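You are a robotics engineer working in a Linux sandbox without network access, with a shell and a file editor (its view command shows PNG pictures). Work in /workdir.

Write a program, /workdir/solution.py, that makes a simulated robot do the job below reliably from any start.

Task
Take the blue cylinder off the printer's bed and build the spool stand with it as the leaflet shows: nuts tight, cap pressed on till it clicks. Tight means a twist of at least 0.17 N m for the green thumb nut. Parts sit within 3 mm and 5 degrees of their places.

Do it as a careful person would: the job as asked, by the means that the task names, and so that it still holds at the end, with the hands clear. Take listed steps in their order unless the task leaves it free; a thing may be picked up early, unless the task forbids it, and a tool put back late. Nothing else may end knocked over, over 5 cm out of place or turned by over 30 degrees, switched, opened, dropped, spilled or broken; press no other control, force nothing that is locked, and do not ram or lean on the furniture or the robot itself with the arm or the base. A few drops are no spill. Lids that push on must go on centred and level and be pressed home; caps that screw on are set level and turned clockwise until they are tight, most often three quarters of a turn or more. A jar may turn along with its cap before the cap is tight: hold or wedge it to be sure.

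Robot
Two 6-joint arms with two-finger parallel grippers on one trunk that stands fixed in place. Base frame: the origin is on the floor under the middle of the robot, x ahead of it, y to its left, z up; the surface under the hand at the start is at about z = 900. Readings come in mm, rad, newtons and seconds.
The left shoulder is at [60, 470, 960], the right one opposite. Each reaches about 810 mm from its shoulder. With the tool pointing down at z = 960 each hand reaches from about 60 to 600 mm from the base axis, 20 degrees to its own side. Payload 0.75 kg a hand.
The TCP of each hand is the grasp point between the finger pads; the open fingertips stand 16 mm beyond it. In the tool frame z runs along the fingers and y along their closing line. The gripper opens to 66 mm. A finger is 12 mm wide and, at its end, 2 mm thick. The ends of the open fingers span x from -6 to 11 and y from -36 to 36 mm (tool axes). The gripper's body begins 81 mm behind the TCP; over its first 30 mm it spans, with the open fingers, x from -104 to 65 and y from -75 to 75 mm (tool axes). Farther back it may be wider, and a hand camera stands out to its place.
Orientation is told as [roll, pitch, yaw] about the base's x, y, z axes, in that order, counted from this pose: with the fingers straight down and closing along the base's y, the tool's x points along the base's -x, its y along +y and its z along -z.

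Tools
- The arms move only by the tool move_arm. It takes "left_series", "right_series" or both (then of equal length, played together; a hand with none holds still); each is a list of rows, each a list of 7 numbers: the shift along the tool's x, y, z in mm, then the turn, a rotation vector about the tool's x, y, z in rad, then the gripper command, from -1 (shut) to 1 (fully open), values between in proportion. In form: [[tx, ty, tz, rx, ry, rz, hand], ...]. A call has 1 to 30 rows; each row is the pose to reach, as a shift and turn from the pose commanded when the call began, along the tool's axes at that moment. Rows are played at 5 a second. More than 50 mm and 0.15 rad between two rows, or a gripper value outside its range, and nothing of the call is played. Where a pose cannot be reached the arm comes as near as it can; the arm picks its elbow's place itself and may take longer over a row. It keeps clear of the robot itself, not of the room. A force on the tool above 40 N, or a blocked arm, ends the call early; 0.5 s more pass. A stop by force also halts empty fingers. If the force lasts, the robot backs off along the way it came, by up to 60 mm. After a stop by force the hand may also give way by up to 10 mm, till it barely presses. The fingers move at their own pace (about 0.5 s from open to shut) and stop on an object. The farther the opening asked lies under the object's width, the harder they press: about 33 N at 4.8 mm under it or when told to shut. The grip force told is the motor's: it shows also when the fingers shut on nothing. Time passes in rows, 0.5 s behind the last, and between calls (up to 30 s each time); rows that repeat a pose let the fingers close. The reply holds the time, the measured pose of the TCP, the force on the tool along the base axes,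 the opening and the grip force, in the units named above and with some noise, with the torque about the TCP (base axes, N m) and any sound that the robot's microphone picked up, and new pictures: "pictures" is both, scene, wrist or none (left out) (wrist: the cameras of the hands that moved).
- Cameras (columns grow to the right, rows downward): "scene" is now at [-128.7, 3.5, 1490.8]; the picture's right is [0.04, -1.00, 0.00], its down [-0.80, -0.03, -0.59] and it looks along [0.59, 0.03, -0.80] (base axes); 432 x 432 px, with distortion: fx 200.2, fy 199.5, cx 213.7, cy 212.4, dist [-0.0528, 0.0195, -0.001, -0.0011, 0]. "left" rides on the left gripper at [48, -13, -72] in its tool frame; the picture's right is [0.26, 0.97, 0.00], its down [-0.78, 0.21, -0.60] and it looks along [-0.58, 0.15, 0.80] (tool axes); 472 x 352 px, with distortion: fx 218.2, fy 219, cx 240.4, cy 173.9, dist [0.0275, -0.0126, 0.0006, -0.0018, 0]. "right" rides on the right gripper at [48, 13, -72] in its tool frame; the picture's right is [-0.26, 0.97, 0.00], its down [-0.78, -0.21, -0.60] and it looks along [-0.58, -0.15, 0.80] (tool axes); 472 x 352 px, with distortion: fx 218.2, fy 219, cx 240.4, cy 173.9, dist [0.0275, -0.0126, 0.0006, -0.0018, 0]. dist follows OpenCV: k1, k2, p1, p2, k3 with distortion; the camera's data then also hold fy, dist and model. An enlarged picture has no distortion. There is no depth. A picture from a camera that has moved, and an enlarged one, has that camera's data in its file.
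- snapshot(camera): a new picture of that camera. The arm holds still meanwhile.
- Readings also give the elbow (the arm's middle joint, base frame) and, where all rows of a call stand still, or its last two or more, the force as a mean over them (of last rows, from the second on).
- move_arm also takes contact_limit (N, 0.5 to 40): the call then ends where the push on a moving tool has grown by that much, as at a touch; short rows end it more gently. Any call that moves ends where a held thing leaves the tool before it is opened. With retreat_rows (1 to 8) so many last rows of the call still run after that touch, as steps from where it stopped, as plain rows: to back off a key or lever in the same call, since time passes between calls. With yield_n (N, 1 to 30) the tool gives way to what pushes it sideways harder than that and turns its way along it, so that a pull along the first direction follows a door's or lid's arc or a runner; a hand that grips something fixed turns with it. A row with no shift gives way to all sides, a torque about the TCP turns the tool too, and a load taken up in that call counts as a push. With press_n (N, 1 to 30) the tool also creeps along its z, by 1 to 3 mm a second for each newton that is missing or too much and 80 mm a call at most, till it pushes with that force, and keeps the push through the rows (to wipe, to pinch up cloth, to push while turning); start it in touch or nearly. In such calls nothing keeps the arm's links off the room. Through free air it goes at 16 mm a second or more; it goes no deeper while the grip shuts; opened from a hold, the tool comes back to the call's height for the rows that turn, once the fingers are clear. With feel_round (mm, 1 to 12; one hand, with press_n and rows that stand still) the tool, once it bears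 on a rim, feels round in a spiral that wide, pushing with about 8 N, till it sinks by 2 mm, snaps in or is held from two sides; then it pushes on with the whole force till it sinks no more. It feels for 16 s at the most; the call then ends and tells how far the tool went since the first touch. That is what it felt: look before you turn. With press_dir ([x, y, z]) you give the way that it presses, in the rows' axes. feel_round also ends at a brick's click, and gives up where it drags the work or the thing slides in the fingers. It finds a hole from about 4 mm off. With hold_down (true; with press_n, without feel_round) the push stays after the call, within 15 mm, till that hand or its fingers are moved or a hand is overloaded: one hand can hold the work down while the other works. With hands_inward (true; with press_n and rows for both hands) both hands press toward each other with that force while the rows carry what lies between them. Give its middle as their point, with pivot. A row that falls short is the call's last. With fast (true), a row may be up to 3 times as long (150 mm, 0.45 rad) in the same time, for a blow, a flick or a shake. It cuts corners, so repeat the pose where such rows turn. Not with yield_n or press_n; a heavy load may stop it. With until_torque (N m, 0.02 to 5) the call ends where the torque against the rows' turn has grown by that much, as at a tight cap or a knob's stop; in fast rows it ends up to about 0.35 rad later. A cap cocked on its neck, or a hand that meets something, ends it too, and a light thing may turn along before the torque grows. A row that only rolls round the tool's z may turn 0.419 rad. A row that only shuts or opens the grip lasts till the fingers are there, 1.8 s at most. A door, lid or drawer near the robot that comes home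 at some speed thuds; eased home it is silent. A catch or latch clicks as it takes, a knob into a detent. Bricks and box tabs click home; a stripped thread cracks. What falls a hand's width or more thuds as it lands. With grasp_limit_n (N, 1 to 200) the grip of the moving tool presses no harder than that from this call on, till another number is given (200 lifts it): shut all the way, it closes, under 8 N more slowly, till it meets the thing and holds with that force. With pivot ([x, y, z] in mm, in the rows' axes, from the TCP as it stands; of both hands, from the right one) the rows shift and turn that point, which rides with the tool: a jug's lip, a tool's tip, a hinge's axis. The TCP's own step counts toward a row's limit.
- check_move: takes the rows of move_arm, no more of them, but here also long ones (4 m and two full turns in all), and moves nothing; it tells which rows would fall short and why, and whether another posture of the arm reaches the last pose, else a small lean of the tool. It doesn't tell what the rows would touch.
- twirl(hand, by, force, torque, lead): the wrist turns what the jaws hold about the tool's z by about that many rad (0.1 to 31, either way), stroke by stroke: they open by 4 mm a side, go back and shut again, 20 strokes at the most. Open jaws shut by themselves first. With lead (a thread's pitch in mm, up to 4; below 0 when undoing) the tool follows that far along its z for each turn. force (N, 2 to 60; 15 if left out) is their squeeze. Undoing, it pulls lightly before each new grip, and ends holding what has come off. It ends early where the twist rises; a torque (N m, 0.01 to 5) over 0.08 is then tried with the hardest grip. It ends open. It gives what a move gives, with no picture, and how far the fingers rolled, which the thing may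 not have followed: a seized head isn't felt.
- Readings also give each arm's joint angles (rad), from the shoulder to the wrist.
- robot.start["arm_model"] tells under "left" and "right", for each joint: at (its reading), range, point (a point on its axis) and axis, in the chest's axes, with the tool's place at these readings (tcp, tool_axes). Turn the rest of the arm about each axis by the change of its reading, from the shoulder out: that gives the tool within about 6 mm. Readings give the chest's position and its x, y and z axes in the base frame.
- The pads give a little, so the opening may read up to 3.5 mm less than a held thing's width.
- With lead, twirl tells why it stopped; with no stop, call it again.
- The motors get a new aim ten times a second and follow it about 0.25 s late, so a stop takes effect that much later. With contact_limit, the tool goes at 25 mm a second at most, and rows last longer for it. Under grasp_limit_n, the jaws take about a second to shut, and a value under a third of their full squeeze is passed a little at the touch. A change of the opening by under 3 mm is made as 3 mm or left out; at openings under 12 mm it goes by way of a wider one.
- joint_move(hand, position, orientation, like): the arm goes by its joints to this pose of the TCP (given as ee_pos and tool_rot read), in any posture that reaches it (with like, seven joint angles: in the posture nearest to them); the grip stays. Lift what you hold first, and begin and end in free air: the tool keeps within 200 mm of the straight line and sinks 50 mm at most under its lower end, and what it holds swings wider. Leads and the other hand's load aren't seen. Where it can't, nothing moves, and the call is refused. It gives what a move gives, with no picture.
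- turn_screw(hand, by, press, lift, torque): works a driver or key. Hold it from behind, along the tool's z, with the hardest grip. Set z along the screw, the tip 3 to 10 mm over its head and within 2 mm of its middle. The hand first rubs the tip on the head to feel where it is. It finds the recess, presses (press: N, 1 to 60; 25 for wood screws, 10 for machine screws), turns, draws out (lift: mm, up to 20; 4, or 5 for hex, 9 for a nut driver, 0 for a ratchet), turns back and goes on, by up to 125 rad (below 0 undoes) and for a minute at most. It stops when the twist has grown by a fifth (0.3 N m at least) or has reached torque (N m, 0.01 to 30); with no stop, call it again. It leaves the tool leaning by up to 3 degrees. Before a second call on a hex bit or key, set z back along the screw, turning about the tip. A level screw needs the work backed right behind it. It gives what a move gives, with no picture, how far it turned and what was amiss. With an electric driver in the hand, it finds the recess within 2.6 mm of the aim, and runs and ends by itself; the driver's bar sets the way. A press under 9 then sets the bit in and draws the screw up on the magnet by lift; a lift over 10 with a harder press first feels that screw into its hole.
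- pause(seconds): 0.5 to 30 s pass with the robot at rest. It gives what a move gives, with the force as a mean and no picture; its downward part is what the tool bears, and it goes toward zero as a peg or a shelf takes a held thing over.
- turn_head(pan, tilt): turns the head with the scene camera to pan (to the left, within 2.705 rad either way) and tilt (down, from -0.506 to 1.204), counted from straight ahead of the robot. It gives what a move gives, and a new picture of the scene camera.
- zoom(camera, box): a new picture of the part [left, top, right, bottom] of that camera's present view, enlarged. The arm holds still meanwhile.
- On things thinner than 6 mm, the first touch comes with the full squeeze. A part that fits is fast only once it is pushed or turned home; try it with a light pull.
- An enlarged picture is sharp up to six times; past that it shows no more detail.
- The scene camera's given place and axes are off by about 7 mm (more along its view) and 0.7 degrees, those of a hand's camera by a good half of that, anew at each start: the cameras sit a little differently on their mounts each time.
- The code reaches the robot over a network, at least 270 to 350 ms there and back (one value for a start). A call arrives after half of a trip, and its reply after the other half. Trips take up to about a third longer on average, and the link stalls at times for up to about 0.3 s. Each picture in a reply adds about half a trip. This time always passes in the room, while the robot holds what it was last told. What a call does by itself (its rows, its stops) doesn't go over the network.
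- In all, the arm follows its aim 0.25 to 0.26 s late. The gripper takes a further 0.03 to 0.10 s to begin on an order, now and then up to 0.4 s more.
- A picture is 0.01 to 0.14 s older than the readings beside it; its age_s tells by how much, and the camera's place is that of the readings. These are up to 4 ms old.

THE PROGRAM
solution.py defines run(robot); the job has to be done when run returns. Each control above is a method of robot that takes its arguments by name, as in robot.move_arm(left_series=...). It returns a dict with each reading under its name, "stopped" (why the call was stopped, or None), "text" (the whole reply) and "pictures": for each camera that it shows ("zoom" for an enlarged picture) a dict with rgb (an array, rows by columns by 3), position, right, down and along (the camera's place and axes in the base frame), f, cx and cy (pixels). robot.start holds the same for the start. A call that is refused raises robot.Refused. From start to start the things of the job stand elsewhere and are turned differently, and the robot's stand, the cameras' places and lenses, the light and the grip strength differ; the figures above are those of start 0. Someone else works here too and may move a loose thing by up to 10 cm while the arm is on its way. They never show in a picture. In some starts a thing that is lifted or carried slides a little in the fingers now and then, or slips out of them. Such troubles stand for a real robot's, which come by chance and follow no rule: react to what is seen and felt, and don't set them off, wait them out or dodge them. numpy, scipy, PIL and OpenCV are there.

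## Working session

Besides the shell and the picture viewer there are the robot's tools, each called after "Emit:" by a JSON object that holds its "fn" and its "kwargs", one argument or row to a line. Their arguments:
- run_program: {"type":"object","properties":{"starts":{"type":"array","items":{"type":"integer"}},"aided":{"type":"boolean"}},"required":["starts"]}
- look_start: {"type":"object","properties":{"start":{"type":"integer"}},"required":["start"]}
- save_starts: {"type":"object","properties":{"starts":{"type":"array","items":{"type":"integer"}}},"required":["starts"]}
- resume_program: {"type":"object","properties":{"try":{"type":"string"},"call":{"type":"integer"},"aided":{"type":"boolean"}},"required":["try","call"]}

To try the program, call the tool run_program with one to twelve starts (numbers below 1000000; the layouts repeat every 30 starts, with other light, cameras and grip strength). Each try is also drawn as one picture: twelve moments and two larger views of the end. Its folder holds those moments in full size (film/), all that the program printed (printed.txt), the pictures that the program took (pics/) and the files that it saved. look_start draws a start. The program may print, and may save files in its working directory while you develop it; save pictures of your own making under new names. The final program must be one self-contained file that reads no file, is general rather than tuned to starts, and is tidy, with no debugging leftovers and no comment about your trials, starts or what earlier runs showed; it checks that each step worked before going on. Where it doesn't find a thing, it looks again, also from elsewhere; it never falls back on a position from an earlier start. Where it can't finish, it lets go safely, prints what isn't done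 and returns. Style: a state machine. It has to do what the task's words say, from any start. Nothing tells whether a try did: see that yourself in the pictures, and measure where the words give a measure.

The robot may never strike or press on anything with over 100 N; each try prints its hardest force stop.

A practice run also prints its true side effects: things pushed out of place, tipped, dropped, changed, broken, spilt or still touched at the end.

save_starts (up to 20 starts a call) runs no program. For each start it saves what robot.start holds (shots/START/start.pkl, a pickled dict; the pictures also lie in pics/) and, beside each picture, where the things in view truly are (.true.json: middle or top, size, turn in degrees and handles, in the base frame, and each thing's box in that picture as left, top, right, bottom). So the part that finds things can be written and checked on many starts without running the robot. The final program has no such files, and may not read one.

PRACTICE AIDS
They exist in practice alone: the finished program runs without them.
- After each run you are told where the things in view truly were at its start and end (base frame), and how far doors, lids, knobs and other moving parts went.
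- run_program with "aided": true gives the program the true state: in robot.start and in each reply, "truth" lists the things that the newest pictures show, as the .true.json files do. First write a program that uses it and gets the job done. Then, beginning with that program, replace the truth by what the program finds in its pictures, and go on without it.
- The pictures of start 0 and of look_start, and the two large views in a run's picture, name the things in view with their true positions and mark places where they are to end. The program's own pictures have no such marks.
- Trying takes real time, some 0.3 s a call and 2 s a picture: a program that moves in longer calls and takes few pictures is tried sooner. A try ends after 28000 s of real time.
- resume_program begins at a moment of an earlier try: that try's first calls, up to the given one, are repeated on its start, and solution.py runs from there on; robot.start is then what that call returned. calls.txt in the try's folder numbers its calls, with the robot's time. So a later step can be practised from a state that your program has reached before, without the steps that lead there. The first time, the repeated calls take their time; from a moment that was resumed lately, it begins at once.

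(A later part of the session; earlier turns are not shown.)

Emit:
{"fn": "run_program", "kwargs": {
  "starts": [72,37,42,50,45,46,47,48,49,52,53,56],
  "aided": true
}}

```text
start 72: the program ran to its end; ended at 997 s after 459 calls; force stops 0; side effects: none; picture: runs/027_start72/film.png
truly, at the start (base frame, mm): spool stand base middle [422.0, -20.0, 931.0], turned 0.0 degrees; blue cylinder middle [693.0, -290.0, 1061.0], turned 89.0 degrees; cone clamp middle [469.0, -285.0, 925.0], turned 10.0 degrees; platter bearing middle [362.0, -160.0, 906.0], turned -162.0 degrees; spool platter middle [444.0, 206.0, 926.0], turned 4.0 degrees; green thumb nut middle [414.0, 98.0, 907.0], turned 39.0 degrees; green thumb nut middle [349.0, -269.0, 907.0], turned -159.0 degrees; end cap middle [326.0, 88.0, 910.0], turned 55.0 degrees; open glue pot middle [570.0, -15.0, 909.0], turned -90.0 degrees; foam glue dabber middle [615.0, -75.0, 925.0]; sponge middle [635.0, 95.0, 916.0]; sanding block middle [605.0, 240.0, 915.0], turned -32.0 degrees; cable chain middle [705.0, -263.0, 1229.0], slid to 0.0 (shut 0.0, open 52.0)
truly, at the end (base frame, mm): spool stand base middle [424.0, -18.0, 931.0], turned 2.0 degrees; blue cylinder middle [425.0, -18.0, 982.0], turned 85.0 degrees; cone clamp middle [425.0, -18.0, 939.0], turned 2.0 degrees; platter bearing middle [425.0, -18.0, 970.0], turned -156.0 degrees; spool platter middle [425.0, -19.0, 1002.0], turned -109.0 degrees; green thumb nut middle [362.0, -21.0, 953.0], turned -9.0 degrees; green thumb nut middle [486.0, -15.0, 953.0], turned -143.0 degrees; end cap middle [425.0, -18.0, 1046.0], turned 42.0 degrees; support scrap middle [546.0, -679.0, 905.0], turned 30.0 degrees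; memory stick middle [600.0, -708.0, 930.0], turned -90.0 degrees; memory stick middle [600.0, -742.0, 930.0], turned -90.0 degrees; stick rack middle [600.0, -725.0, 907.0], turned -90.0 degrees; printer purge button middle [669.0, -635.0, 1052.0], slid to -0.0 (shut 0.0, open 2.0); printer heat button middle [669.0, -603.0, 1052.0], slid to -0.0 (shut 0.0, open 2.0); printer stop button middle [669.0, -635.0, 1024.0], slid to -0.0 (shut 0.0, open 2.0); printer bed out button middle [669.0, -603.0, 1024.0], slid to -0.0 (shut 0.0, open 2.0)
truly, parts that move: cable chain slides from 0 (shut) to 52 (open) mm: 0 at the start, 0 to 0 on the way, 0 at the end; printer power switch turns from -12 (shut) to 12 (open) degrees: 12 at the start, 12 to 12 on the way, 12 at the end; printer purge button slides from 0 (shut) to 2 (open) mm: -0 at the start, -0 to -0 on the way, -0 at the end; printer heat button slides from 0 (shut) to 2 (open) mm: -0 at the start, -0 to -0 on the way, -0 at the end; printer stop button slides from 0 (shut) to 2 (open) mm: -0 at the start, -0 to -0 on the way, -0 at the end; printer bed out button slides from 0 (shut) to 2 (open) mm: -0 at the start, -0 to -0 on the way, -0 at the end; laptop lid turns from 0 (shut) to 135 (open) degrees: 123 at the start, 123 to 123 on the way, 123 at the end; print bed slides from 0 (shut) to 150 (open) mm: 150 at the start, 150 to 150 on the way, 150 at the end
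The spool stand is built.
calls 459 cpu 52 real 1656

start 37: the program ran to its end; ended at 908 s after 391 calls; force stops 0; side effects: none; picture: runs/027_start37/film.png
truly, at the start (base frame, mm): spool stand base middle [465.0, 20.0, 931.0], turned -90.0 degrees; blue cylinder middle [827.0, -318.0, 1061.0], turned -79.0 degrees; cone clamp middle [474.0, -146.0, 925.0], turned 10.0 degrees; platter bearing middle [498.0, -365.0, 906.0], turned 162.0 degrees; spool platter middle [479.0, 186.0, 926.0], turned 80.0 degrees; green thumb nut middle [457.0, -258.0, 907.0], turned -89.0 degrees; green thumb nut middle [360.0, -107.0, 907.0], turned 170.0 degrees; end cap middle [365.0, 243.0, 910.0], turned 141.0 degrees; open glue pot middle [620.0, -15.0, 909.0], turned -90.0 degrees; foam glue dabber middle [665.0, -75.0, 925.0]; spool stand leaflet middle [429.0, 500.0, 1033.0], turned -92.0 degrees
truly, at the end (base frame, mm): spool stand base middle [465.0, 19.0, 931.0], turned -90.0 degrees; blue cylinder middle [465.0, 20.0, 982.0], turned -46.0 degrees; cone clamp middle [466.0, 19.0, 939.0], turned 90.0 degrees; spool platter middle [465.0, 19.0, 1002.0], turned 38.0 degrees; green thumb nut middle [465.0, -43.0, 953.0], turned -105.0 degrees; green thumb nut middle [465.0, 81.0, 953.0], turned 157.0 degrees; end cap middle [465.0, 20.0, 1046.0], turned 27.0 degrees; memory stick middle [650.0, -708.0, 930.0], turned -90.0 degrees; memory stick middle [650.0, -742.0, 930.0], turned -90.0 degrees; stick rack middle [650.0, -725.0, 907.0], turned -90.0 degrees
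truly, parts that move: laptop lid turns from 0 (shut) to 135 (open) degrees: 123 at the start, 123 to 123 on the way, 123 at the end; cable chain slides from 0 (shut) to 52 (open) mm: 0 at the start, 0 to 0 on the way, 0 at the end; print bed slides from 0 (shut) to 150 (open) mm: 150 at the start, 150 to 150 on the way, 150 at the end; printer gantry slides from 0 (shut) to 162 (open) mm: 0 at the start, 0 to 0 on the way, 0 at the end; print head slides from 0 (shut) to 100 (open) mm: 0 at the start, 0 to 0 on the way, 0 at the end; printer print button slides from 0 (shut) to 2 (open) mm: -0 at the start, -0 to -0 on the way, -0 at the end; printer home button slides from 0 (shut) to 2 (open) mm: -0 at the start, -0 to -0 on the way, -0 at the end; printer unload button slides from 0 (shut) to 2 (open) mm: -0 at the start, -0 to -0 on the way, -0 at the end
The spool stand is built.
calls 391 cpu 49 real 1582

start 42: the program ran to its end; ended at 967 s after 457 calls; force stops 0; side effects: none; picture: runs/027_start42/film.png
truly, at the start (base frame, mm): spool stand base middle [422.0, -20.0, 931.0], turned 1.0 degrees; blue cylinder middle [693.0, -290.0, 1061.0], turned 89.0 degrees; cone clamp middle [469.0, -285.0, 925.0], turned 10.0 degrees; platter bearing middle [362.0, -160.0, 906.0], turned -162.0 degrees; spool platter middle [444.0, 206.0, 926.0], turned 4.0 degrees; green thumb nut middle [414.0, 98.0, 907.0], turned 39.0 degrees; green thumb nut middle [349.0, -269.0, 907.0], turned -159.0 degrees; end cap middle [326.0, 88.0, 910.0], turned 55.0 degrees; spool stand leaflet middle [424.0, 494.0, 1033.0], turned -88.0 degrees; printed base plate middle [630.0, 400.0, 909.0], turned -86.0 degrees; sanding block middle [605.0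, 240.0, 915.0], turned -32.0 degrees; open glue pot middle [570.0, -15.0, 909.0], turned -90.0 degrees; foam glue dabber middle [615.0, -75.0, 925.0]; printed test pin middle [760.0, 335.0, 930.0], turned -90.0 degrees; cable chain middle [705.0, -263.0, 1229.0], slid to 0.0 (shut 0.0, open 52.0); bore gauge middle [780.0, 410.0, 917.0], turned -90.0 degrees
truly, at the end (base frame, mm): spool stand base middle [425.0, -16.0, 931.0], turned 4.0 degrees; blue cylinder middle [425.0, -16.0, 982.0], turned 83.0 degrees; cone clamp middle [425.0, -16.0, 939.0], turned 3.0 degrees; spool platter middle [425.0, -16.0, 1002.0], turned -109.0 degrees; green thumb nut middle [487.0, -12.0, 953.0], turned -35.0 degrees; green thumb nut middle [363.0, -20.0, 953.0], turned -174.0 degrees; end cap middle [425.0, -16.0, 1046.0], turned 56.0 degrees; memory stick middle [600.0, -708.0, 930.0], turned -90.0 degrees; memory stick middle [600.0, -742.0, 930.0], turned -90.0 degrees; stick rack middle [600.0, -725.0, 907.0], turned -90.0 degrees
truly, parts that move: cable chain slides from 0 (shut) to 52 (open) mm: 0 at the start, 0 to 0 on the way, 0 at the end; printer purge button slides from 0 (shut) to 2 (open) mm: -0 at the start, -0 to -0 on the way, -0 at the end; printer heat button slides from 0 (shut) to 2 (open) mm: -0 at the start, -0 to -0 on the way, -0 at the end; printer stop button slides from 0 (shut) to 2 (open) mm: -0 at the start, -0 to -0 on the way, -0 at the end; printer bed out button slides from 0 (shut) to 2 (open) mm: -0 at the start, -0 to -0 on the way, -0 at the end; printer load button slides from 0 (shut) to 2 (open) mm: -0 at the start, -0 to -0 on the way, -0 at the end; printer unload button slides from 0 (shut) to 2 (open) mm: -0 at the start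, -0 to -0 on the way, -0 at the end; printer power switch turns from -12 (shut) to 12 (open) degrees: 12 at the start, 12 to 12 on the way, 12 at the end
The spool stand is built.
calls 457 cpu 48 real 1642

start 50: the program ran to its end; ended at 883 s after 381 calls; force stops 0; side effects: none; picture: runs/027_start50/film.png
truly, at the start (base frame, mm): spool stand base middle [397.0, 143.0, 931.0], turned -80.0 degrees; blue cylinder middle [757.0, -162.0, 1061.0], turned -104.0 degrees; cone clamp middle [519.0, -105.0, 925.0], turned -83.0 degrees; platter bearing middle [356.0, -24.0, 906.0], turned -90.0 degrees; spool platter middle [398.0, 351.0, 926.0], turned -95.0 degrees; green thumb nut middle [269.0, 51.0, 907.0], turned 108.0 degrees; green thumb nut middle [327.0, -94.0, 907.0], turned -109.0 degrees; end cap middle [298.0, 326.0, 910.0], turned -64.0 degrees; open glue pot middle [570.0, 135.0, 909.0], turned -90.0 degrees; foam glue dabber middle [615.0, 75.0, 925.0]; sponge middle [635.0, 245.0, 916.0]; sanding block middle [605.0, 390.0, 915.0], turned -32.0 degrees; cable chain middle [705.0, -113.0, 1229.0], slid to 0.0 (shut 0.0, open 52.0)
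truly, at the end (base frame, mm): spool stand base middle [397.0, 141.0, 931.0], turned -79.0 degrees; blue cylinder middle [397.0, 141.0, 982.0], turned -74.0 degrees; cone clamp middle [397.0, 141.0, 939.0], turned -80.0 degrees; platter bearing middle [397.0, 141.0, 970.0], turned -83.0 degrees; spool platter middle [397.0, 142.0, 1002.0], turned -163.0 degrees; green thumb nut middle [409.0, 80.0, 953.0], turned 111.0 degrees; green thumb nut middle [385.0, 202.0, 953.0], turned -98.0 degrees; end cap middle [397.0, 141.0, 1046.0], turned -76.0 degrees; support scrap middle [546.0, -529.0, 905.0], turned 30.0 degrees; memory stick middle [600.0, -592.0, 930.0], turned -90.0 degrees; memory stick middle [600.0, -558.0, 930.0], turned -90.0 degrees; stick rack middle [600.0, -575.0, 907.0], turned -90.0 degrees; printer purge button middle [669.0, -485.0, 1052.0], slid to -0.0 (shut 0.0, open 2.0); printer stop button middle [669.0, -485.0, 1024.0], slid to -0.0 (shut 0.0, open 2.0)
truly, parts that move: cable chain slides from 0 (shut) to 52 (open) mm: 0 at the start, 0 to 0 on the way, 0 at the end; printer purge button slides from 0 (shut) to 2 (open) mm: -0 at the start, -0 to -0 on the way, -0 at the end; printer stop button slides from 0 (shut) to 2 (open) mm: -0 at the start, -0 to -0 on the way, -0 at the end; laptop lid turns from 0 (shut) to 135 (open) degrees: 123 at the start, 123 to 123 on the way, 123 at the end; print bed slides from 0 (shut) to 150 (open) mm: 150 at the start, 150 to 150 on the way, 150 at the end; printer gantry slides from 0 (shut) to 162 (open) mm: 0 at the start, 0 to 0 on the way, 0 at the end; printer print button slides from 0 (shut) to 2 (open) mm: -0 at the start, -0 to -0 on the way, -0 at the end; printer home button slides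 from 0 (shut) to 2 (open) mm: -0 at the start, -0 to -0 on the way, -0 at the end
[92] first nut tight: the part is no longer where it was
The spool stand is built.
calls 381 cpu 49 real 1444

start 45: the program ran to its end; ended at 842 s after 362 calls; force stops 0; side effects: none; picture: runs/027_start45/film.png
truly, at the start (base frame, mm): spool stand base middle [427.0, -41.0, 931.0], turned -89.0 degrees; blue cylinder middle [792.0, -305.0, 1062.0], turned 166.0 degrees; cone clamp middle [485.0, -267.0, 925.0], turned 35.0 degrees; platter bearing middle [356.0, -199.0, 906.0], turned -17.0 degrees; spool platter middle [460.0, 163.0, 926.0], turned -89.0 degrees; green thumb nut middle [338.0, -265.0, 907.0], turned 121.0 degrees; green thumb nut middle [535.0, 50.0, 907.0], turned -82.0 degrees; end cap middle [301.0, 70.0, 910.0], turned -10.0 degrees; open glue pot middle [570.0, -65.0, 909.0], turned -90.0 degrees; spool stand leaflet middle [424.0, 444.0, 1033.0], turned -89.0 degrees; foam glue dabber middle [615.0, -125.0, 925.0]; sanding block middle [605.0, 190.0, 915.0], turned -32.0 degrees; sponge middle [635.0, 45.0, 916.0]
truly, at the end (base frame, mm): spool stand base middle [427.0, -42.0, 931.0], turned -89.0 degrees; blue cylinder middle [426.0, -42.0, 982.0], turned -155.0 degrees; cone clamp middle [427.0, -42.0, 939.0], turned 91.0 degrees; spool platter middle [426.0, -43.0, 1002.0], turned 168.0 degrees; green thumb nut middle [428.0, -104.0, 953.0], turned 99.0 degrees; green thumb nut middle [425.0, 20.0, 953.0], turned -140.0 degrees; end cap middle [426.0, -42.0, 1046.0], turned -26.0 degrees; memory stick middle [600.0, -758.0, 930.0], turned -90.0 degrees; memory stick middle [600.0, -792.0, 930.0], turned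 -90.0 degrees; printer heat button middle [669.0, -653.0, 1052.0], slid to -0.0 (shut 0.0, open 2.0); printer purge button middle [669.0, -685.0, 1052.0], slid to -0.0 (shut 0.0, open 2.0); printer print button middle [669.0, -621.0, 1052.0], slid to -0.0 (shut 0.0, open 2.0); stick rack middle [600.0, -775.0, 907.0], turned -90.0 degrees
truly, parts that move: printer purge button slides from 0 (shut) to 2 (open) mm: -0 at the start, -0 to -0 on the way, -0 at the end; printer heat button slides from 0 (shut) to 2 (open) mm: -0 at the start, -0 to -0 on the way, -0 at the end; printer print button slides from 0 (shut) to 2 (open) mm: -0 at the start, -0 to -0 on the way, -0 at the end; printer bed out button slides from 0 (shut) to 2 (open) mm: -0 at the start, -0 to -0 on the way, -0 at the end; printer load button slides from 0 (shut) to 2 (open) mm: -0 at the start, -0 to -0 on the way, -0 at the end; printer unload button slides from 0 (shut) to 2 (open) mm: -0 at the start, -0 to -0 on the way, -0 at the end; laptop lid turns from 0 (shut) to 135 (open) degrees: 123 at the start, 123 to 123 on the way, 123 at the end; cable chain slides from 0 (shut) to 52 (open) mm: 0 at the start, 0 to 0 on the way, 0 at the end
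The spool stand is built.
calls 362 cpu 50 real 1479

start 46: the program ran to its end; ended at 849 s after 380 calls; force stops 0; side effects: none; picture: runs/027_start46/film.png
truly, at the start (base frame, mm): spool stand base middle [368.0, -139.0, 931.0], turned -91.0 degrees; blue cylinder middle [745.0, -480.0, 1061.0], turned -106.0 degrees; cone clamp middle [481.0, -451.0, 925.0], turned -64.0 degrees; platter bearing middle [467.0, -291.0, 906.0], turned 77.0 degrees; spool platter middle [349.0, 77.0, 926.0], turned 156.0 degrees; green thumb nut middle [327.0, -340.0, 907.0], turned -114.0 degrees; end cap middle [491.0, 6.0, 910.0], turned 81.0 degrees; spool stand leaflet middle [400.0, 370.0, 1033.0], turned -90.0 degrees; printed base plate middle [630.0, 250.0, 909.0], turned -86.0 degrees; open glue pot middle [570.0, -165.0, 909.0], turned -90.0 degrees; foam glue dabber middle [615.0, -225.0, 925.0]; cable chain middle [705.0, -413.0, 1229.0], slid to 0.0 (shut 0.0, open 52.0)
truly, at the end (base frame, mm): spool stand base middle [367.0, -140.0, 931.0], turned -91.0 degrees; blue cylinder middle [367.0, -140.0, 982.0], turned -61.0 degrees; cone clamp middle [368.0, -140.0, 939.0], turned 89.0 degrees; spool platter middle [367.0, -141.0, 1002.0], turned 151.0 degrees; green thumb nut middle [366.0, -202.0, 953.0], turned 20.0 degrees; green thumb nut middle [369.0, -78.0, 953.0], turned 159.0 degrees; end cap middle [367.0, -140.0, 1046.0], turned 80.0 degrees; support scrap middle [546.0, -829.0, 905.0], turned 30.0 degrees; memory stick middle [600.0, -858.0, 930.0], turned -90.0 degrees; memory stick middle [600.0, -892.0, 930.0], turned -90.0 degrees
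truly, parts that move: cable chain slides from 0 (shut) to 52 (open) mm: 0 at the start, 0 to 0 on the way, 0 at the end; printer heat button slides from 0 (shut) to 2 (open) mm: -0 at the start, -0 to -0 on the way, -0 at the end; printer bed out button slides from 0 (shut) to 2 (open) mm: -0 at the start, -0 to -0 on the way, -0 at the end; printer purge button slides from 0 (shut) to 2 (open) mm: -0 at the start, -0 to -0 on the way, -0 at the end; printer load button slides from 0 (shut) to 2 (open) mm: -0 at the start, -0 to -0 on the way, -0 at the end; printer stop button slides from 0 (shut) to 2 (open) mm: -0 at the start, -0 to -0 on the way, -0 at the end; printer print button slides from 0 (shut) to 2 (open) mm: -0 at the start, -0 to -0 on the way, -0 at the end; printer home button slides from 0 (shut) to 2 (open) mm: -0 at the start, -0 to -0 on the way, -0 at the end
[63] clamp on the studs: the part is no longer where it was
The spool stand is built.
calls 380 cpu 52 real 1450

start 47: the program ran to its end; ended at 910 s after 403 calls; force stops 0; side effects: none; picture: runs/027_start47/film.png
truly, at the start (base frame, mm): spool stand base middle [510.0, 60.0, 931.0], turned -85.0 degrees; blue cylinder middle [800.0, -272.0, 1061.0], turned -96.0 degrees; cone clamp middle [550.0, -217.0, 925.0], turned -18.0 degrees; platter bearing middle [361.0, 28.0, 906.0], turned -118.0 degrees; spool platter middle [502.0, 248.0, 926.0], turned -80.0 degrees; green thumb nut middle [342.0, -133.0, 907.0], turned -52.0 degrees; green thumb nut middle [382.0, 180.0, 907.0], turned -115.0 degrees; end cap middle [395.0, 294.0, 910.0], turned 105.0 degrees; spool stand leaflet middle [440.0, 556.0, 1033.0], turned -83.0 degrees; open glue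 pot middle [620.0, 35.0, 909.0], turned -90.0 degrees; sanding block middle [655.0, 290.0, 915.0], turned -32.0 degrees; foam glue dabber middle [665.0, -25.0, 925.0]; sponge middle [685.0, 145.0, 916.0]
truly, at the end (base frame, mm): spool stand base middle [507.0, 60.0, 931.0], turned -82.0 degrees; blue cylinder middle [507.0, 59.0, 982.0], turned -57.0 degrees; cone clamp middle [507.0, 59.0, 939.0], turned 98.0 degrees; platter bearing middle [507.0, 59.0, 970.0], turned -104.0 degrees; spool platter middle [506.0, 59.0, 1002.0], turned -121.0 degrees; green thumb nut middle [515.0, -2.0, 953.0], turned -80.0 degrees; green thumb nut middle [498.0, 121.0, 953.0], turned -146.0 degrees; end cap middle [507.0, 59.0, 1046.0], turned -12.0 degrees; support scrap middle [596.0, -629.0, 905.0], turned 30.0 degrees; memory stick middle [650.0, -658.0, 930.0], turned -90.0 degrees; memory stick middle [650.0, -692.0, 930.0], turned -90.0 degrees; stick rack middle [650.0, -675.0, 907.0], turned -90.0 degrees
truly, parts that move: laptop lid turns from 0 (shut) to 135 (open) degrees: 123 at the start, 123 to 123 on the way, 123 at the end; cable chain slides from 0 (shut) to 52 (open) mm: 0 at the start, 0 to 0 on the way, 0 at the end; print bed slides from 0 (shut) to 150 (open) mm: 150 at the start, 150 to 150 on the way, 150 at the end; printer gantry slides from 0 (shut) to 162 (open) mm: 0 at the start, 0 to 0 on the way, 0 at the end; printer print button slides from 0 (shut) to 2 (open) mm: -0 at the start, -0 to -0 on the way, -0 at the end; printer home button slides from 0 (shut) to 2 (open) mm: -0 at the start, -0 to -0 on the way, -0 at the end; print head slides from 0 (shut) to 100 (open) mm: 0 at the start, 0 to 0 on the way, 0 at the end; printer unload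 button slides from 0 (shut) to 2 (open) mm: -0 at the start, -0 to -0 on the way, -0 at the end
[199] second nut tight: the part is no longer where it was
The spool stand is built.
calls 403 cpu 51 real 1568

start 48: the program ran to its end; ended at 896 s after 377 calls; force stops 0; side effects: none; picture: runs/027_start48/film.png
truly, at the start (base frame, mm): spool stand base middle [454.0, -40.0, 931.0], turned 77.0 degrees; blue cylinder middle [778.0, -358.0, 1061.0], turned -178.0 degrees; cone clamp middle [451.0, -320.0, 925.0], turned 156.0 degrees; platter bearing middle [367.0, -211.0, 906.0], turned -111.0 degrees; spool platter middle [466.0, 144.0, 926.0], turned 80.0 degrees; green thumb nut middle [334.0, 170.0, 907.0], turned -25.0 degrees; green thumb nut middle [341.0, 26.0, 907.0], turned -94.0 degrees; end cap middle [328.0, 111.0, 910.0], turned 177.0 degrees; open glue pot middle [570.0, -65.0, 909.0], turned -90.0 degrees; foam glue dabber middle [615.0, -125.0, 925.0]; spool stand leaflet middle [397.0, 448.0, 1033.0], turned -92.0 degrees; sanding block middle [605.0, 190.0, 915.0], turned -32.0 degrees; sponge middle [635.0, 45.0, 916.0]; cable chain middle [705.0, -313.0, 1229.0], slid to 0.0 (shut 0.0, open 52.0)
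truly, at the end (base frame, mm): spool stand base middle [455.0, -40.0, 931.0], turned 78.0 degrees; blue cylinder middle [455.0, -40.0, 982.0], turned -157.0 degrees; cone clamp middle [455.0, -40.0, 939.0], turned -102.0 degrees; spool platter middle [455.0, -41.0, 1002.0], turned -16.0 degrees; green thumb nut middle [468.0, 21.0, 953.0], turned -89.0 degrees; green thumb nut middle [442.0, -100.0, 953.0], turned -146.0 degrees; end cap middle [455.0, -40.0, 1046.0], turned 162.0 degrees; support scrap middle [546.0, -729.0, 905.0], turned 30.0 degrees; memory stick middle [600.0, -758.0, 930.0], turned -90.0 degrees; memory stick middle [600.0, -792.0, 930.0], turned -90.0 degrees; printer heat button middle [669.0, -653.0, 1052.0], slid to -0.0 (shut 0.0, open 2.0); printer purge button middle [669.0, -685.0, 1052.0], slid to -0.0 (shut 0.0, open 2.0); printer print button middle [669.0, -621.0, 1052.0], slid to -0.0 (shut 0.0, open 2.0); stick rack middle [600.0, -775.0, 907.0], turned -90.0 degrees; printer bed out button middle [669.0, -653.0, 1024.0], slid to -0.0 (shut 0.0, open 2.0); printer stop button middle [669.0, -685.0, 1024.0], slid to -0.0 (shut 0.0, open 2.0)
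truly, parts that move: cable chain slides from 0 (shut) to 52 (open) mm: 0 at the start, 0 to 0 on the way, 0 at the end; printer heat button slides from 0 (shut) to 2 (open) mm: -0 at the start, -0 to -0 on the way, -0 at the end; printer purge button slides from 0 (shut) to 2 (open) mm: -0 at the start, -0 to -0 on the way, -0 at the end; printer print button slides from 0 (shut) to 2 (open) mm: -0 at the start, -0 to -0 on the way, -0 at the end; printer bed out button slides from 0 (shut) to 2 (open) mm: -0 at the start, -0 to -0 on the way, -0 at the end; printer stop button slides from 0 (shut) to 2 (open) mm: -0 at the start, -0 to -0 on the way, -0 at the end; printer load button slides from 0 (shut) to 2 (open) mm: -0 at the start, -0 to -0 on the way, -0 at the end; laptop lid turns from 0 (shut) to 135 (open) degrees: 123 at the start, 123 to 123 on the way, 123 at the end
The spool stand is built.
calls 377 cpu 51 real 1584

start 49: the program ran to its end; ended at 872 s after 372 calls; force stops 0; side effects: none; picture: runs/027_start49/film.png
truly, at the start (base frame, mm): spool stand base middle [422.0, 42.0, 931.0], turned 106.0 degrees; blue cylinder middle [756.0, -208.0, 1061.0], turned 3.0 degrees; cone clamp middle [531.0, -179.0, 925.0], turned 20.0 degrees; platter bearing middle [373.0, -184.0, 906.0], turned 142.0 degrees; spool platter middle [460.0, 215.0, 926.0], turned -83.0 degrees; green thumb nut middle [280.0, 214.0, 907.0], turned -5.0 degrees; green thumb nut middle [310.0, 109.0, 907.0], turned 136.0 degrees; end cap middle [295.0, -55.0, 910.0], turned 125.0 degrees; open glue pot middle [570.0, 35.0, 909.0], turned -90.0 degrees; sanding block middle [605.0, 290.0, 915.0], turned -32.0 degrees; sponge middle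 [635.0, 145.0, 916.0]; foam glue dabber middle [615.0, -25.0, 925.0]; spool stand leaflet middle [384.0, 565.0, 1033.0], turned -90.0 degrees
truly, at the end (base frame, mm): spool stand base middle [421.0, 41.0, 931.0], turned 106.0 degrees; blue cylinder middle [421.0, 41.0, 982.0], turned 36.0 degrees; cone clamp middle [421.0, 41.0, 939.0], turned 106.0 degrees; spool platter middle [421.0, 41.0, 1002.0], turned -101.0 degrees; green thumb nut middle [404.0, 101.0, 953.0], turned -38.0 degrees; green thumb nut middle [438.0, -19.0, 953.0], turned 108.0 degrees; end cap middle [421.0, 41.0, 1046.0], turned 140.0 degrees; support scrap middle [546.0, -629.0, 905.0], turned 30.0 degrees; memory stick middle [600.0, -658.0, 930.0], turned -90.0 degrees; memory stick middle [600.0, -692.0, 930.0], turned -90.0 degrees; stick rack middle [600.0, -675.0, 907.0], turned -90.0 degrees; printer purge button middle [669.0, -585.0, 1052.0], slid to -0.0 (shut 0.0, open 2.0); printer stop button middle [669.0, -585.0, 1024.0], slid to -0.0 (shut 0.0, open 2.0); printer heat button middle [669.0, -553.0, 1052.0], slid to -0.0 (shut 0.0, open 2.0); printer bed out button middle [669.0, -553.0, 1024.0], slid to -0.0 (shut 0.0, open 2.0); printer print button middle [669.0, -521.0, 1052.0], slid to -0.0 (shut 0.0, open 2.0)
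truly, parts that move: printer purge button slides from 0 (shut) to 2 (open) mm: -0 at the start, -0 to -0 on the way, -0 at the end; printer stop button slides from 0 (shut) to 2 (open) mm: -0 at the start, -0 to -0 on the way, -0 at the end; printer heat button slides from 0 (shut) to 2 (open) mm: -0 at the start, -0 to -0 on the way, -0 at the end; printer bed out button slides from 0 (shut) to 2 (open) mm: -0 at the start, -0 to -0 on the way, -0 at the end; printer print button slides from 0 (shut) to 2 (open) mm: -0 at the start, -0 to -0 on the way, -0 at the end; laptop lid turns from 0 (shut) to 135 (open) degrees: 123 at the start, 123 to 123 on the way, 123 at the end; cable chain slides from 0 (shut) to 52 (open) mm: 0 at the start, 0 to 0 on the way, 0 at the end; print bed slides from 0 (shut) to 150 (open) mm: 150 at the start, 150 to 150 on the way, 150 at the end
The spool stand is built.
calls 372 cpu 50 real 1502

start 52: the program ran to its end; ended at 866 s after 377 calls; force stops 0; side effects: none; picture: runs/027_start52/film.png
truly, at the start (base frame, mm): spool stand base middle [436.0, 44.0, 931.0], turned -68.0 degrees; blue cylinder middle [721.0, -255.0, 1061.0], turned -100.0 degrees; cone clamp middle [519.0, -262.0, 925.0], turned -20.0 degrees; platter bearing middle [385.0, -113.0, 906.0], turned 135.0 degrees; spool platter middle [458.0, 215.0, 926.0], turned -90.0 degrees; green thumb nut middle [404.0, 319.0, 907.0], turned 106.0 degrees; green thumb nut middle [486.0, -117.0, 907.0], turned -147.0 degrees; end cap middle [305.0, 241.0, 910.0], turned 106.0 degrees; open glue pot middle [570.0, 35.0, 909.0], turned -90.0 degrees; foam glue dabber middle [615.0, -25.0, 925.0]; sponge middle [635.0, 145.0,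 916.0]; sanding block middle [605.0, 290.0, 915.0], turned -32.0 degrees
truly, at the end (base frame, mm): spool stand base middle [437.0, 43.0, 931.0], turned -69.0 degrees; blue cylinder middle [437.0, 44.0, 982.0], turned -69.0 degrees; cone clamp middle [437.0, 43.0, 939.0], turned 111.0 degrees; platter bearing middle [437.0, 43.0, 970.0], turned 139.0 degrees; spool platter middle [437.0, 43.0, 1002.0], turned -106.0 degrees; green thumb nut middle [414.0, 101.0, 953.0], turned -51.0 degrees; green thumb nut middle [459.0, -14.0, 953.0], turned -172.0 degrees; end cap middle [437.0, 44.0, 1046.0], turned 101.0 degrees; support scrap middle [546.0, -629.0, 905.0], turned 30.0 degrees; memory stick middle [600.0, -658.0, 930.0], turned -90.0 degrees; memory stick middle [600.0, -692.0, 930.0], turned -90.0 degrees; stick rack middle [600.0, -675.0, 907.0], turned -90.0 degrees; printer heat button middle [669.0, -553.0, 1052.0], slid to -0.0 (shut 0.0, open 2.0); printer print button middle [669.0, -521.0, 1052.0], slid to -0.0 (shut 0.0, open 2.0)
truly, parts that move: printer purge button slides from 0 (shut) to 2 (open) mm: -0 at the start, -0 to -0 on the way, -0 at the end; printer heat button slides from 0 (shut) to 2 (open) mm: -0 at the start, -0 to -0 on the way, -0 at the end; printer print button slides from 0 (shut) to 2 (open) mm: -0 at the start, -0 to -0 on the way, -0 at the end; printer stop button slides from 0 (shut) to 2 (open) mm: -0 at the start, -0 to -0 on the way, -0 at the end; printer bed out button slides from 0 (shut) to 2 (open) mm: -0 at the start, -0 to -0 on the way, -0 at the end; printer load button slides from 0 (shut) to 2 (open) mm: -0 at the start, -0 to -0 on the way, -0 at the end; laptop lid turns from 0 (shut) to 135 (open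) degrees: 123 at the start, 123 to 123 on the way, 123 at the end; cable chain slides from 0 (shut) to 52 (open) mm: 0 at the start, 0 to 0 on the way, 0 at the end
The spool stand is built.
calls 377 cpu 51 real 1529

start 53: the program ran to its end; ended at 783 s after 360 calls; force stops 0; side effects: none; picture: runs/027_start53/film.png
truly, at the start (base frame, mm): spool stand base middle [408.0, 35.0, 931.0], turned 69.0 degrees; blue cylinder middle [769.0, -221.0, 1061.0], turned 125.0 degrees; cone clamp middle [508.0, -277.0, 925.0], turned 39.0 degrees; platter bearing middle [448.0, -126.0, 906.0], turned -53.0 degrees; spool platter middle [425.0, 223.0, 926.0], turned 156.0 degrees; green thumb nut middle [288.0, 187.0, 907.0], turned -16.0 degrees; green thumb nut middle [341.0, -130.0, 907.0], turned 176.0 degrees; end cap middle [534.0, 100.0, 910.0], turned 96.0 degrees; open glue pot middle [570.0, 35.0, 909.0], turned -90.0 degrees; foam glue dabber middle [615.0, -25.0, 925.0]; sponge middle [635.0, 145.0, 916.0]; cable chain middle [705.0, -213.0, 1229.0], slid to 0.0 (shut 0.0, open 52.0); sanding block middle [605.0, 290.0, 915.0], turned -32.0 degrees
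truly, at the end (base frame, mm): spool stand base middle [406.0, 35.0, 931.0], turned 69.0 degrees; blue cylinder middle [406.0, 35.0, 982.0], turned 134.0 degrees; cone clamp middle [406.0, 35.0, 939.0], turned 68.0 degrees; platter bearing middle [406.0, 35.0, 970.0], turned -39.0 degrees; spool platter middle [406.0, 35.0, 1002.0], turned 140.0 degrees; green thumb nut middle [429.0, 93.0, 953.0], turned -26.0 degrees; green thumb nut middle [384.0, -23.0, 953.0], turned 144.0 degrees; end cap middle [406.0, 35.0, 1046.0], turned 73.0 degrees; support scrap middle [546.0, -629.0, 905.0], turned 30.0 degrees; memory stick middle [600.0, -658.0, 930.0], turned -90.0 degrees; memory stick middle [600.0, -692.0, 930.0], turned -90.0 degrees; stick rack middle [600.0, -675.0, 907.0], turned -90.0 degrees; printer purge button middle [669.0, -585.0, 1052.0], slid to -0.0 (shut 0.0, open 2.0); printer stop button middle [669.0, -585.0, 1024.0], slid to -0.0 (shut 0.0, open 2.0); printer heat button middle [669.0, -553.0, 1052.0], slid to -0.0 (shut 0.0, open 2.0); printer bed out button middle [669.0, -553.0, 1024.0], slid to -0.0 (shut 0.0, open 2.0)
truly, parts that move: cable chain slides from 0 (shut) to 52 (open) mm: 0 at the start, 0 to 0 on the way, 0 at the end; printer purge button slides from 0 (shut) to 2 (open) mm: -0 at the start, -0 to -0 on the way, -0 at the end; printer stop button slides from 0 (shut) to 2 (open) mm: -0 at the start, -0 to -0 on the way, -0 at the end; printer heat button slides from 0 (shut) to 2 (open) mm: -0 at the start, -0 to -0 on the way, -0 at the end; printer bed out button slides from 0 (shut) to 2 (open) mm: -0 at the start, -0 to -0 on the way, -0 at the end; laptop lid turns from 0 (shut) to 135 (open) degrees: 123 at the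 start, 123 to 123 on the way, 123 at the end; print bed slides from 0 (shut) to 150 (open) mm: 150 at the start, 150 to 150 on the way, 150 at the end; printer gantry slides from 0 (shut) to 162 (open) mm: 0 at the start, 0 to 0 on the way, 0 at the end
The spool stand is built.
calls 360 cpu 47 real 1353

start 56: the program ran to its end; ended at 915 s after 398 calls; force stops 0; side effects: none; picture: runs/027_start56/film.png
truly, at the start (base frame, mm): spool stand base middle [446.0, -10.0, 931.0], turned -82.0 degrees; blue cylinder middle [748.0, -281.0, 1061.0], turned -111.0 degrees; cone clamp middle [539.0, -276.0, 925.0], turned -47.0 degrees; platter bearing middle [300.0, -38.0, 906.0], turned 126.0 degrees; spool platter middle [435.0, 270.0, 926.0], turned -75.0 degrees; green thumb nut middle [366.0, 133.0, 907.0], turned 30.0 degrees; green thumb nut middle [343.0, -203.0, 907.0], turned -91.0 degrees; end cap middle [325.0, 227.0, 910.0], turned -18.0 degrees; open glue pot middle [570.0, 35.0, 909.0], turned -90.0 degrees; foam glue dabber middle [615.0, -25.0, 925.0]; sponge middle [635.0, 145.0, 916.0]; sanding block middle [605.0, 290.0, 915.0], turned -32.0 degrees
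truly, at the end (base frame, mm): spool stand base middle [446.0, -11.0, 931.0], turned -84.0 degrees; blue cylinder middle [445.0, -12.0, 982.0], turned -79.0 degrees; cone clamp middle [445.0, -12.0, 939.0], turned 96.0 degrees; platter bearing middle [445.0, -12.0, 970.0], turned 139.0 degrees; spool platter middle [445.0, -12.0, 1002.0], turned -158.0 degrees; green thumb nut middle [439.0, 50.0, 953.0], turned -8.0 degrees; end cap middle [445.0, -12.0, 1046.0], turned -26.0 degrees; memory stick middle [600.0, -658.0, 930.0], turned -90.0 degrees; memory stick middle [600.0, -692.0, 930.0], turned -90.0 degrees; stick rack middle [600.0, -675.0, 907.0], turned -90.0 degrees
truly, parts that move: printer purge button slides from 0 (shut) to 2 (open) mm: -0 at the start, -0 to -0 on the way, -0 at the end; printer heat button slides from 0 (shut) to 2 (open) mm: -0 at the start, -0 to -0 on the way, -0 at the end; printer stop button slides from 0 (shut) to 2 (open) mm: -0 at the start, -0 to -0 on the way, -0 at the end; printer bed out button slides from 0 (shut) to 2 (open) mm: -0 at the start, -0 to -0 on the way, -0 at the end; printer load button slides from 0 (shut) to 2 (open) mm: -0 at the start, -0 to -0 on the way, -0 at the end; printer unload button slides from 0 (shut) to 2 (open) mm: -0 at the start, -0 to -0 on the way, -0 at the end; printer print button slides from 0 (shut) to 2 (open) mm: -0 at the start, -0 to -0 on the way, -0 at the end; printer home button slides from 0 (shut) to 2 (open) mm: -0 at the start, -0 to -0 on the way, -0 at the end
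[330] platter on the shaft: the part has not gone down to its place
The spool stand is built.
calls 398 cpu 50 real 1590
```

```bash
cd /workdir && python3 dev/nutyaw.py $(ls runs | grep ^027) | cut -c1-100; grep -n -B25 -A12 "SETBACK" runs/027_start56/trace.txt | cut -c1-190
```

```text
027_start37 grip 31.9
   1 offset -24.0 -3.0 first steps [110, 1, 110, 114, 1] tot 2195.0 1908(0.01) 1961(-0.01) 2014(0.04
   -1 offset -22.0 -14.0 first steps [103, 1, 103, 104, 1] tot 2189.0 1985(0.07) 2038(0.09) 2092(0.1
027_start42 grip 33.7
   -1 offset -17.0 0.0 first steps [114, 1, 114, 114, 111] tot 2199.0 2025(0.07) 2078(0.09) 2130(0.0
   1 offset -19.0 -13.0 first steps [42, 44, 43, 42, 1] tot 2198.0 1967(0.14) 1993(0.24) 2018(0.14) 
027_start45 grip 26.8
   -1 offset -22.0 -8.0 first steps [130, 131, 128, 128, 130] tot 2192.0 1938(0.08) 1992(0.04) 2047(
   1 offset -26.0 0.0 first steps [130, 1, 126, 129, 129] tot 2190.0 2057(0.09) 2108(0.16) 2160(0.15
027_start46 grip 33.9
   -1 offset -22.0 -4.0 first steps [95, 94, 1, 97, 95] tot 2197.0 1982(0.05) 2031(0.09) 2084(0.03) 
   1 offset -16.0 7.0 first steps [136, 139, 137, 1, 134] tot 2197.0 2061(0.12) 2114(0.12) 2167(0.21
027_start47 grip 33.6
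   -1 offset -56.0 -3.0 first steps [121, 120, 122, 121, 122] tot 2197.0 1942(0.02) 1997(0.07) 2050(
   1 offset -29.0 4.0 first steps [91, 90, 92, 91, 90] tot 2197.0 2025(-0.01) 2079(0.06) 2131(-0.00)
027_start48 grip 33.7
   -1 offset -32.0 -9.0 first steps [138, 135, 139, 135, 1] tot 2195.0 2188(0.09) 2194(0.41) 2194(0.
   1 offset -23.0 0.0 first steps [94, 1, 92, 92, -1] tot 2198.0 1895(0.06) 1948(0.08) 2001(0.06) 20
027_start49 grip 33.7
   1 offset -16.0 -16.0 first steps [159, 153, 152, 150, 150] tot 2194.0 1990(-0.01) 2044(0.03) 2098
   -1 offset -25.0 2.0 first steps [113, 110, 1, 111, 115] tot 2198.0 1916(0.06) 1967(0.12) 2019(0.1
027_start50 grip 32.7
   -1 offset -29.0 -8.0 first steps [140, 1, 139, 135, 139] tot 2193.0 2066(0.02) 2119(0.06) 2171(0.
   1 offset -27.0 5.0 first steps [96, 96, 96, 97, 93] tot 2196.0 2057(-0.03) 2111(0.10) 2165(0.07) 
027_start52 grip 28.9
   -1 offset -44.0 -11.0 first steps [161, 1, 154, 151, 151] tot 2190.0 1996(-0.00) 2050(-0.02) 2103
   1 offset -41.0 0.0 first steps [105, 1, 100, 105, 100] tot 2191.0 1853(-0.01) 1905(0.03) 1958(0.1
027_start53 grip 34.0
   -1 offset -18.0 9.0 first steps [130, 131, 1, 127, -1] tot 2198.0 2068(0.07) 2120(0.09) 2170(0.19
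   1 offset -28.0 -2.0 first steps [119, 120, 120, 119, 1] tot 2199.0 1920(0.06) 1974(0.12) 2027(0.0
027_start56 grip 33.9
   -1 offset -54.0 0.0 first steps [121, 1, 123, 123, 122] tot 2195.0 2051(-0.00) 2106(0.07) 2160(0.
   1 offset -25.0 -7.0 first steps [112, 113, 110, 113, 112] tot 2197.0 2128(0.03) 2174(0.23) 2195(0
027_start72 grip 33.8
   -1 offset -24.0 -8.0 first steps [111, 111, 113, 1, 111] tot 2197.0 2128(0.07) 2179(0.32) 2196(0.
   1 offset -16.0 -9.0 first steps [43, 43, 42, 44, 1] tot 2200.0 1825(0.19) 1847(0.20) 1870(0.21) 1
612- 322  768.5   go l [ 445.    -9.4 1060.4] miss[ 0.5 -0.3 -0.7] dq[ 1  3 -2 -6  1  4] F[ 2 -3  4] Tz0.02 o49.0
613- 323  772.2   go l [ 445.    -9.4 1048.9] miss[-0.4 -1.1 -1. ] dq[-1  3 -2 -5  0  5] F[ 1 -2  5] Tz0.02 o49.0
614- 324  775.9   go l [ 445.    -9.4 1037.4] miss[ 0.4 -0.1 -1.6] dq[ 0  1  4  1 -7 -6] F[ 1 -1  4] Tz0.01 o49.0
615- 325  777.4   go l [ 445.    -9.4 1025.9] miss[ 0.3 -0.2 -1.4] dq[ 0  2  2  1 -4 -5] F[ 2 -2  5] Tz0.01 o49.0
616- 326  779.0   go l [ 445.    -9.3 1014.4] miss[ 0.1 -0.5  2.5] dq[  0  -5   6  -2 -14   1] F[ 2 -1 10] Tz0.01 o49.0
617- 326  779.0   lowered 76.5 of 76
618- 327  780.5   grip l 62.0 -> 61.9 0.1
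619- 328  782.8   go l [ 421.1   20.1 1046.9] miss[ 0.5 -0.1  2. ] dq[ 0 -2 -1  0 -3 -2] F[  9 -10   1] Tz0.05 o61.9
620- 328  782.8 STATE check platter on the shaft  real1398
621- 330  782.8   see s base ok q0.87 s0.53 c20 e[-0.5  0.5  0.4] tilt0/0
622- 330  782.8   see l base NO q0.00 s0.00 c0 e[-0.5  0.5  0.4] tilt0/0
623- 330  782.8   see s clamp ok q0.79 s0.45 c16 e[-0.2  1.1 -0.2] tilt0/0
624- 330  782.8   see l clamp NO q0.00 s0.00 c0 e[-0.2  1.1 -0.2] tilt0/0
625- 330  782.8   see s bearing NO q0.00 s0.00 c0 e[-0.2  0.3 -0.2] tilt0/0
626- 330  782.8   see l bearing NO q0.00 s0.00 c0 e[-0.2  0.3 -0.2] tilt0/0
627- 330  782.8   see s nut a ok q0.86 s0.75 c19 e[0.1 0.8 0.6] tilt2/0
628- 330  782.8   see l nut a NO q0.00 s0.00 c0 e[0.1 0.8 0.6] tilt2/0
629- 330  782.8   see s nut b ok q0.95 s0.54 c16 e[-0.7  1.   0.8] tilt2/0
630- 330  782.8   see l nut b NO q0.00 s0.00 c0 e[-0.7  1.   0.8] tilt2/0
631- 330  782.8   see s cylinder ok q0.74 s0.49 c34 e[0.1 0.5 0.3] tilt0/0
632- 330  782.8   see l cylinder ok q0.74 s0.23 c55 e[0.1 0.5 0.3] tilt0/0
633- 330  782.8   see s platter ok q0.69 s0.48 c17 e[-3.3  0.6 -1. ] tilt2/0
634- 330  782.8   see l platter NO q0.79 s0.70 c19 e[-3.3  0.6 -1. ] tilt2/0
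635- 330  782.8   see s platter ok q0.75 s0.48 c18 e[-3.3  0.6 -1. ] tilt2/0
636- 330  782.8   see l platter NO q0.79 s0.70 c20 e[-3.3  0.6 -1. ] tilt2/0
637: 330  782.8 SETBACK the part has not gone down to its place
638- 330  782.8 STATE recover platter on the shaft  real1402
639- 331  785.6   grip l 71.9 -> 65.9 0.1
640- 332  787.5   go l [ 397.3   49.8 1081.6] miss[0.1 0.7 0.5] dq[ 1 -4  6  0 -7  0] F[ 10 -10   2] Tz0.01 o65.9
641- 333  792.2   go l [ -74.1  176.9 1092.5] miss[ 0.5 -0.5 -0.9] dq[ 1  1  2  2 -2 -2] F[ 0 -2  0] Tz0.03 o65.9
642- 334  793.2 STATE choose platter on the shaft  real1411
643- 334  793.2 STATE take platter on the shaft right platter cost4.8 lean0.70 h41 hd9 sw0.00 real1412
644- 336  801.9   go r [ 394.9  -16.9 1071.9] miss[-0.6 -2.  -0.7] dq[ 0 -2  4  0  7 -5] F[ -5 -10  -2] Tz-0.14 o65.9
645- 337  801.9   see r platter ok q0.81 s0.69 c17 e[-1.   1.   0.3] tilt2/0
646- 337  801.9   see r platter ok q0.82 s0.69 c16 e[-1.   1.   0.3] tilt2/0
647- 338  804.4   go r [ 430.3  -13.  1033.9] miss[-0.7 -0.5 -1.6] dq[ 0 -1  5  2  1 -2] F[ -7 -13  -4] Tz-0.07 o65.9
648- 339  804.4   see r platter ok q0.89 s0.65 c18 e[-1.2  0.7  0. ] tilt1/0
649- 339  804.4   see r platter ok q0.89 s0.65 c18 e[-1.2  0.7  0. ] tilt1/0
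```

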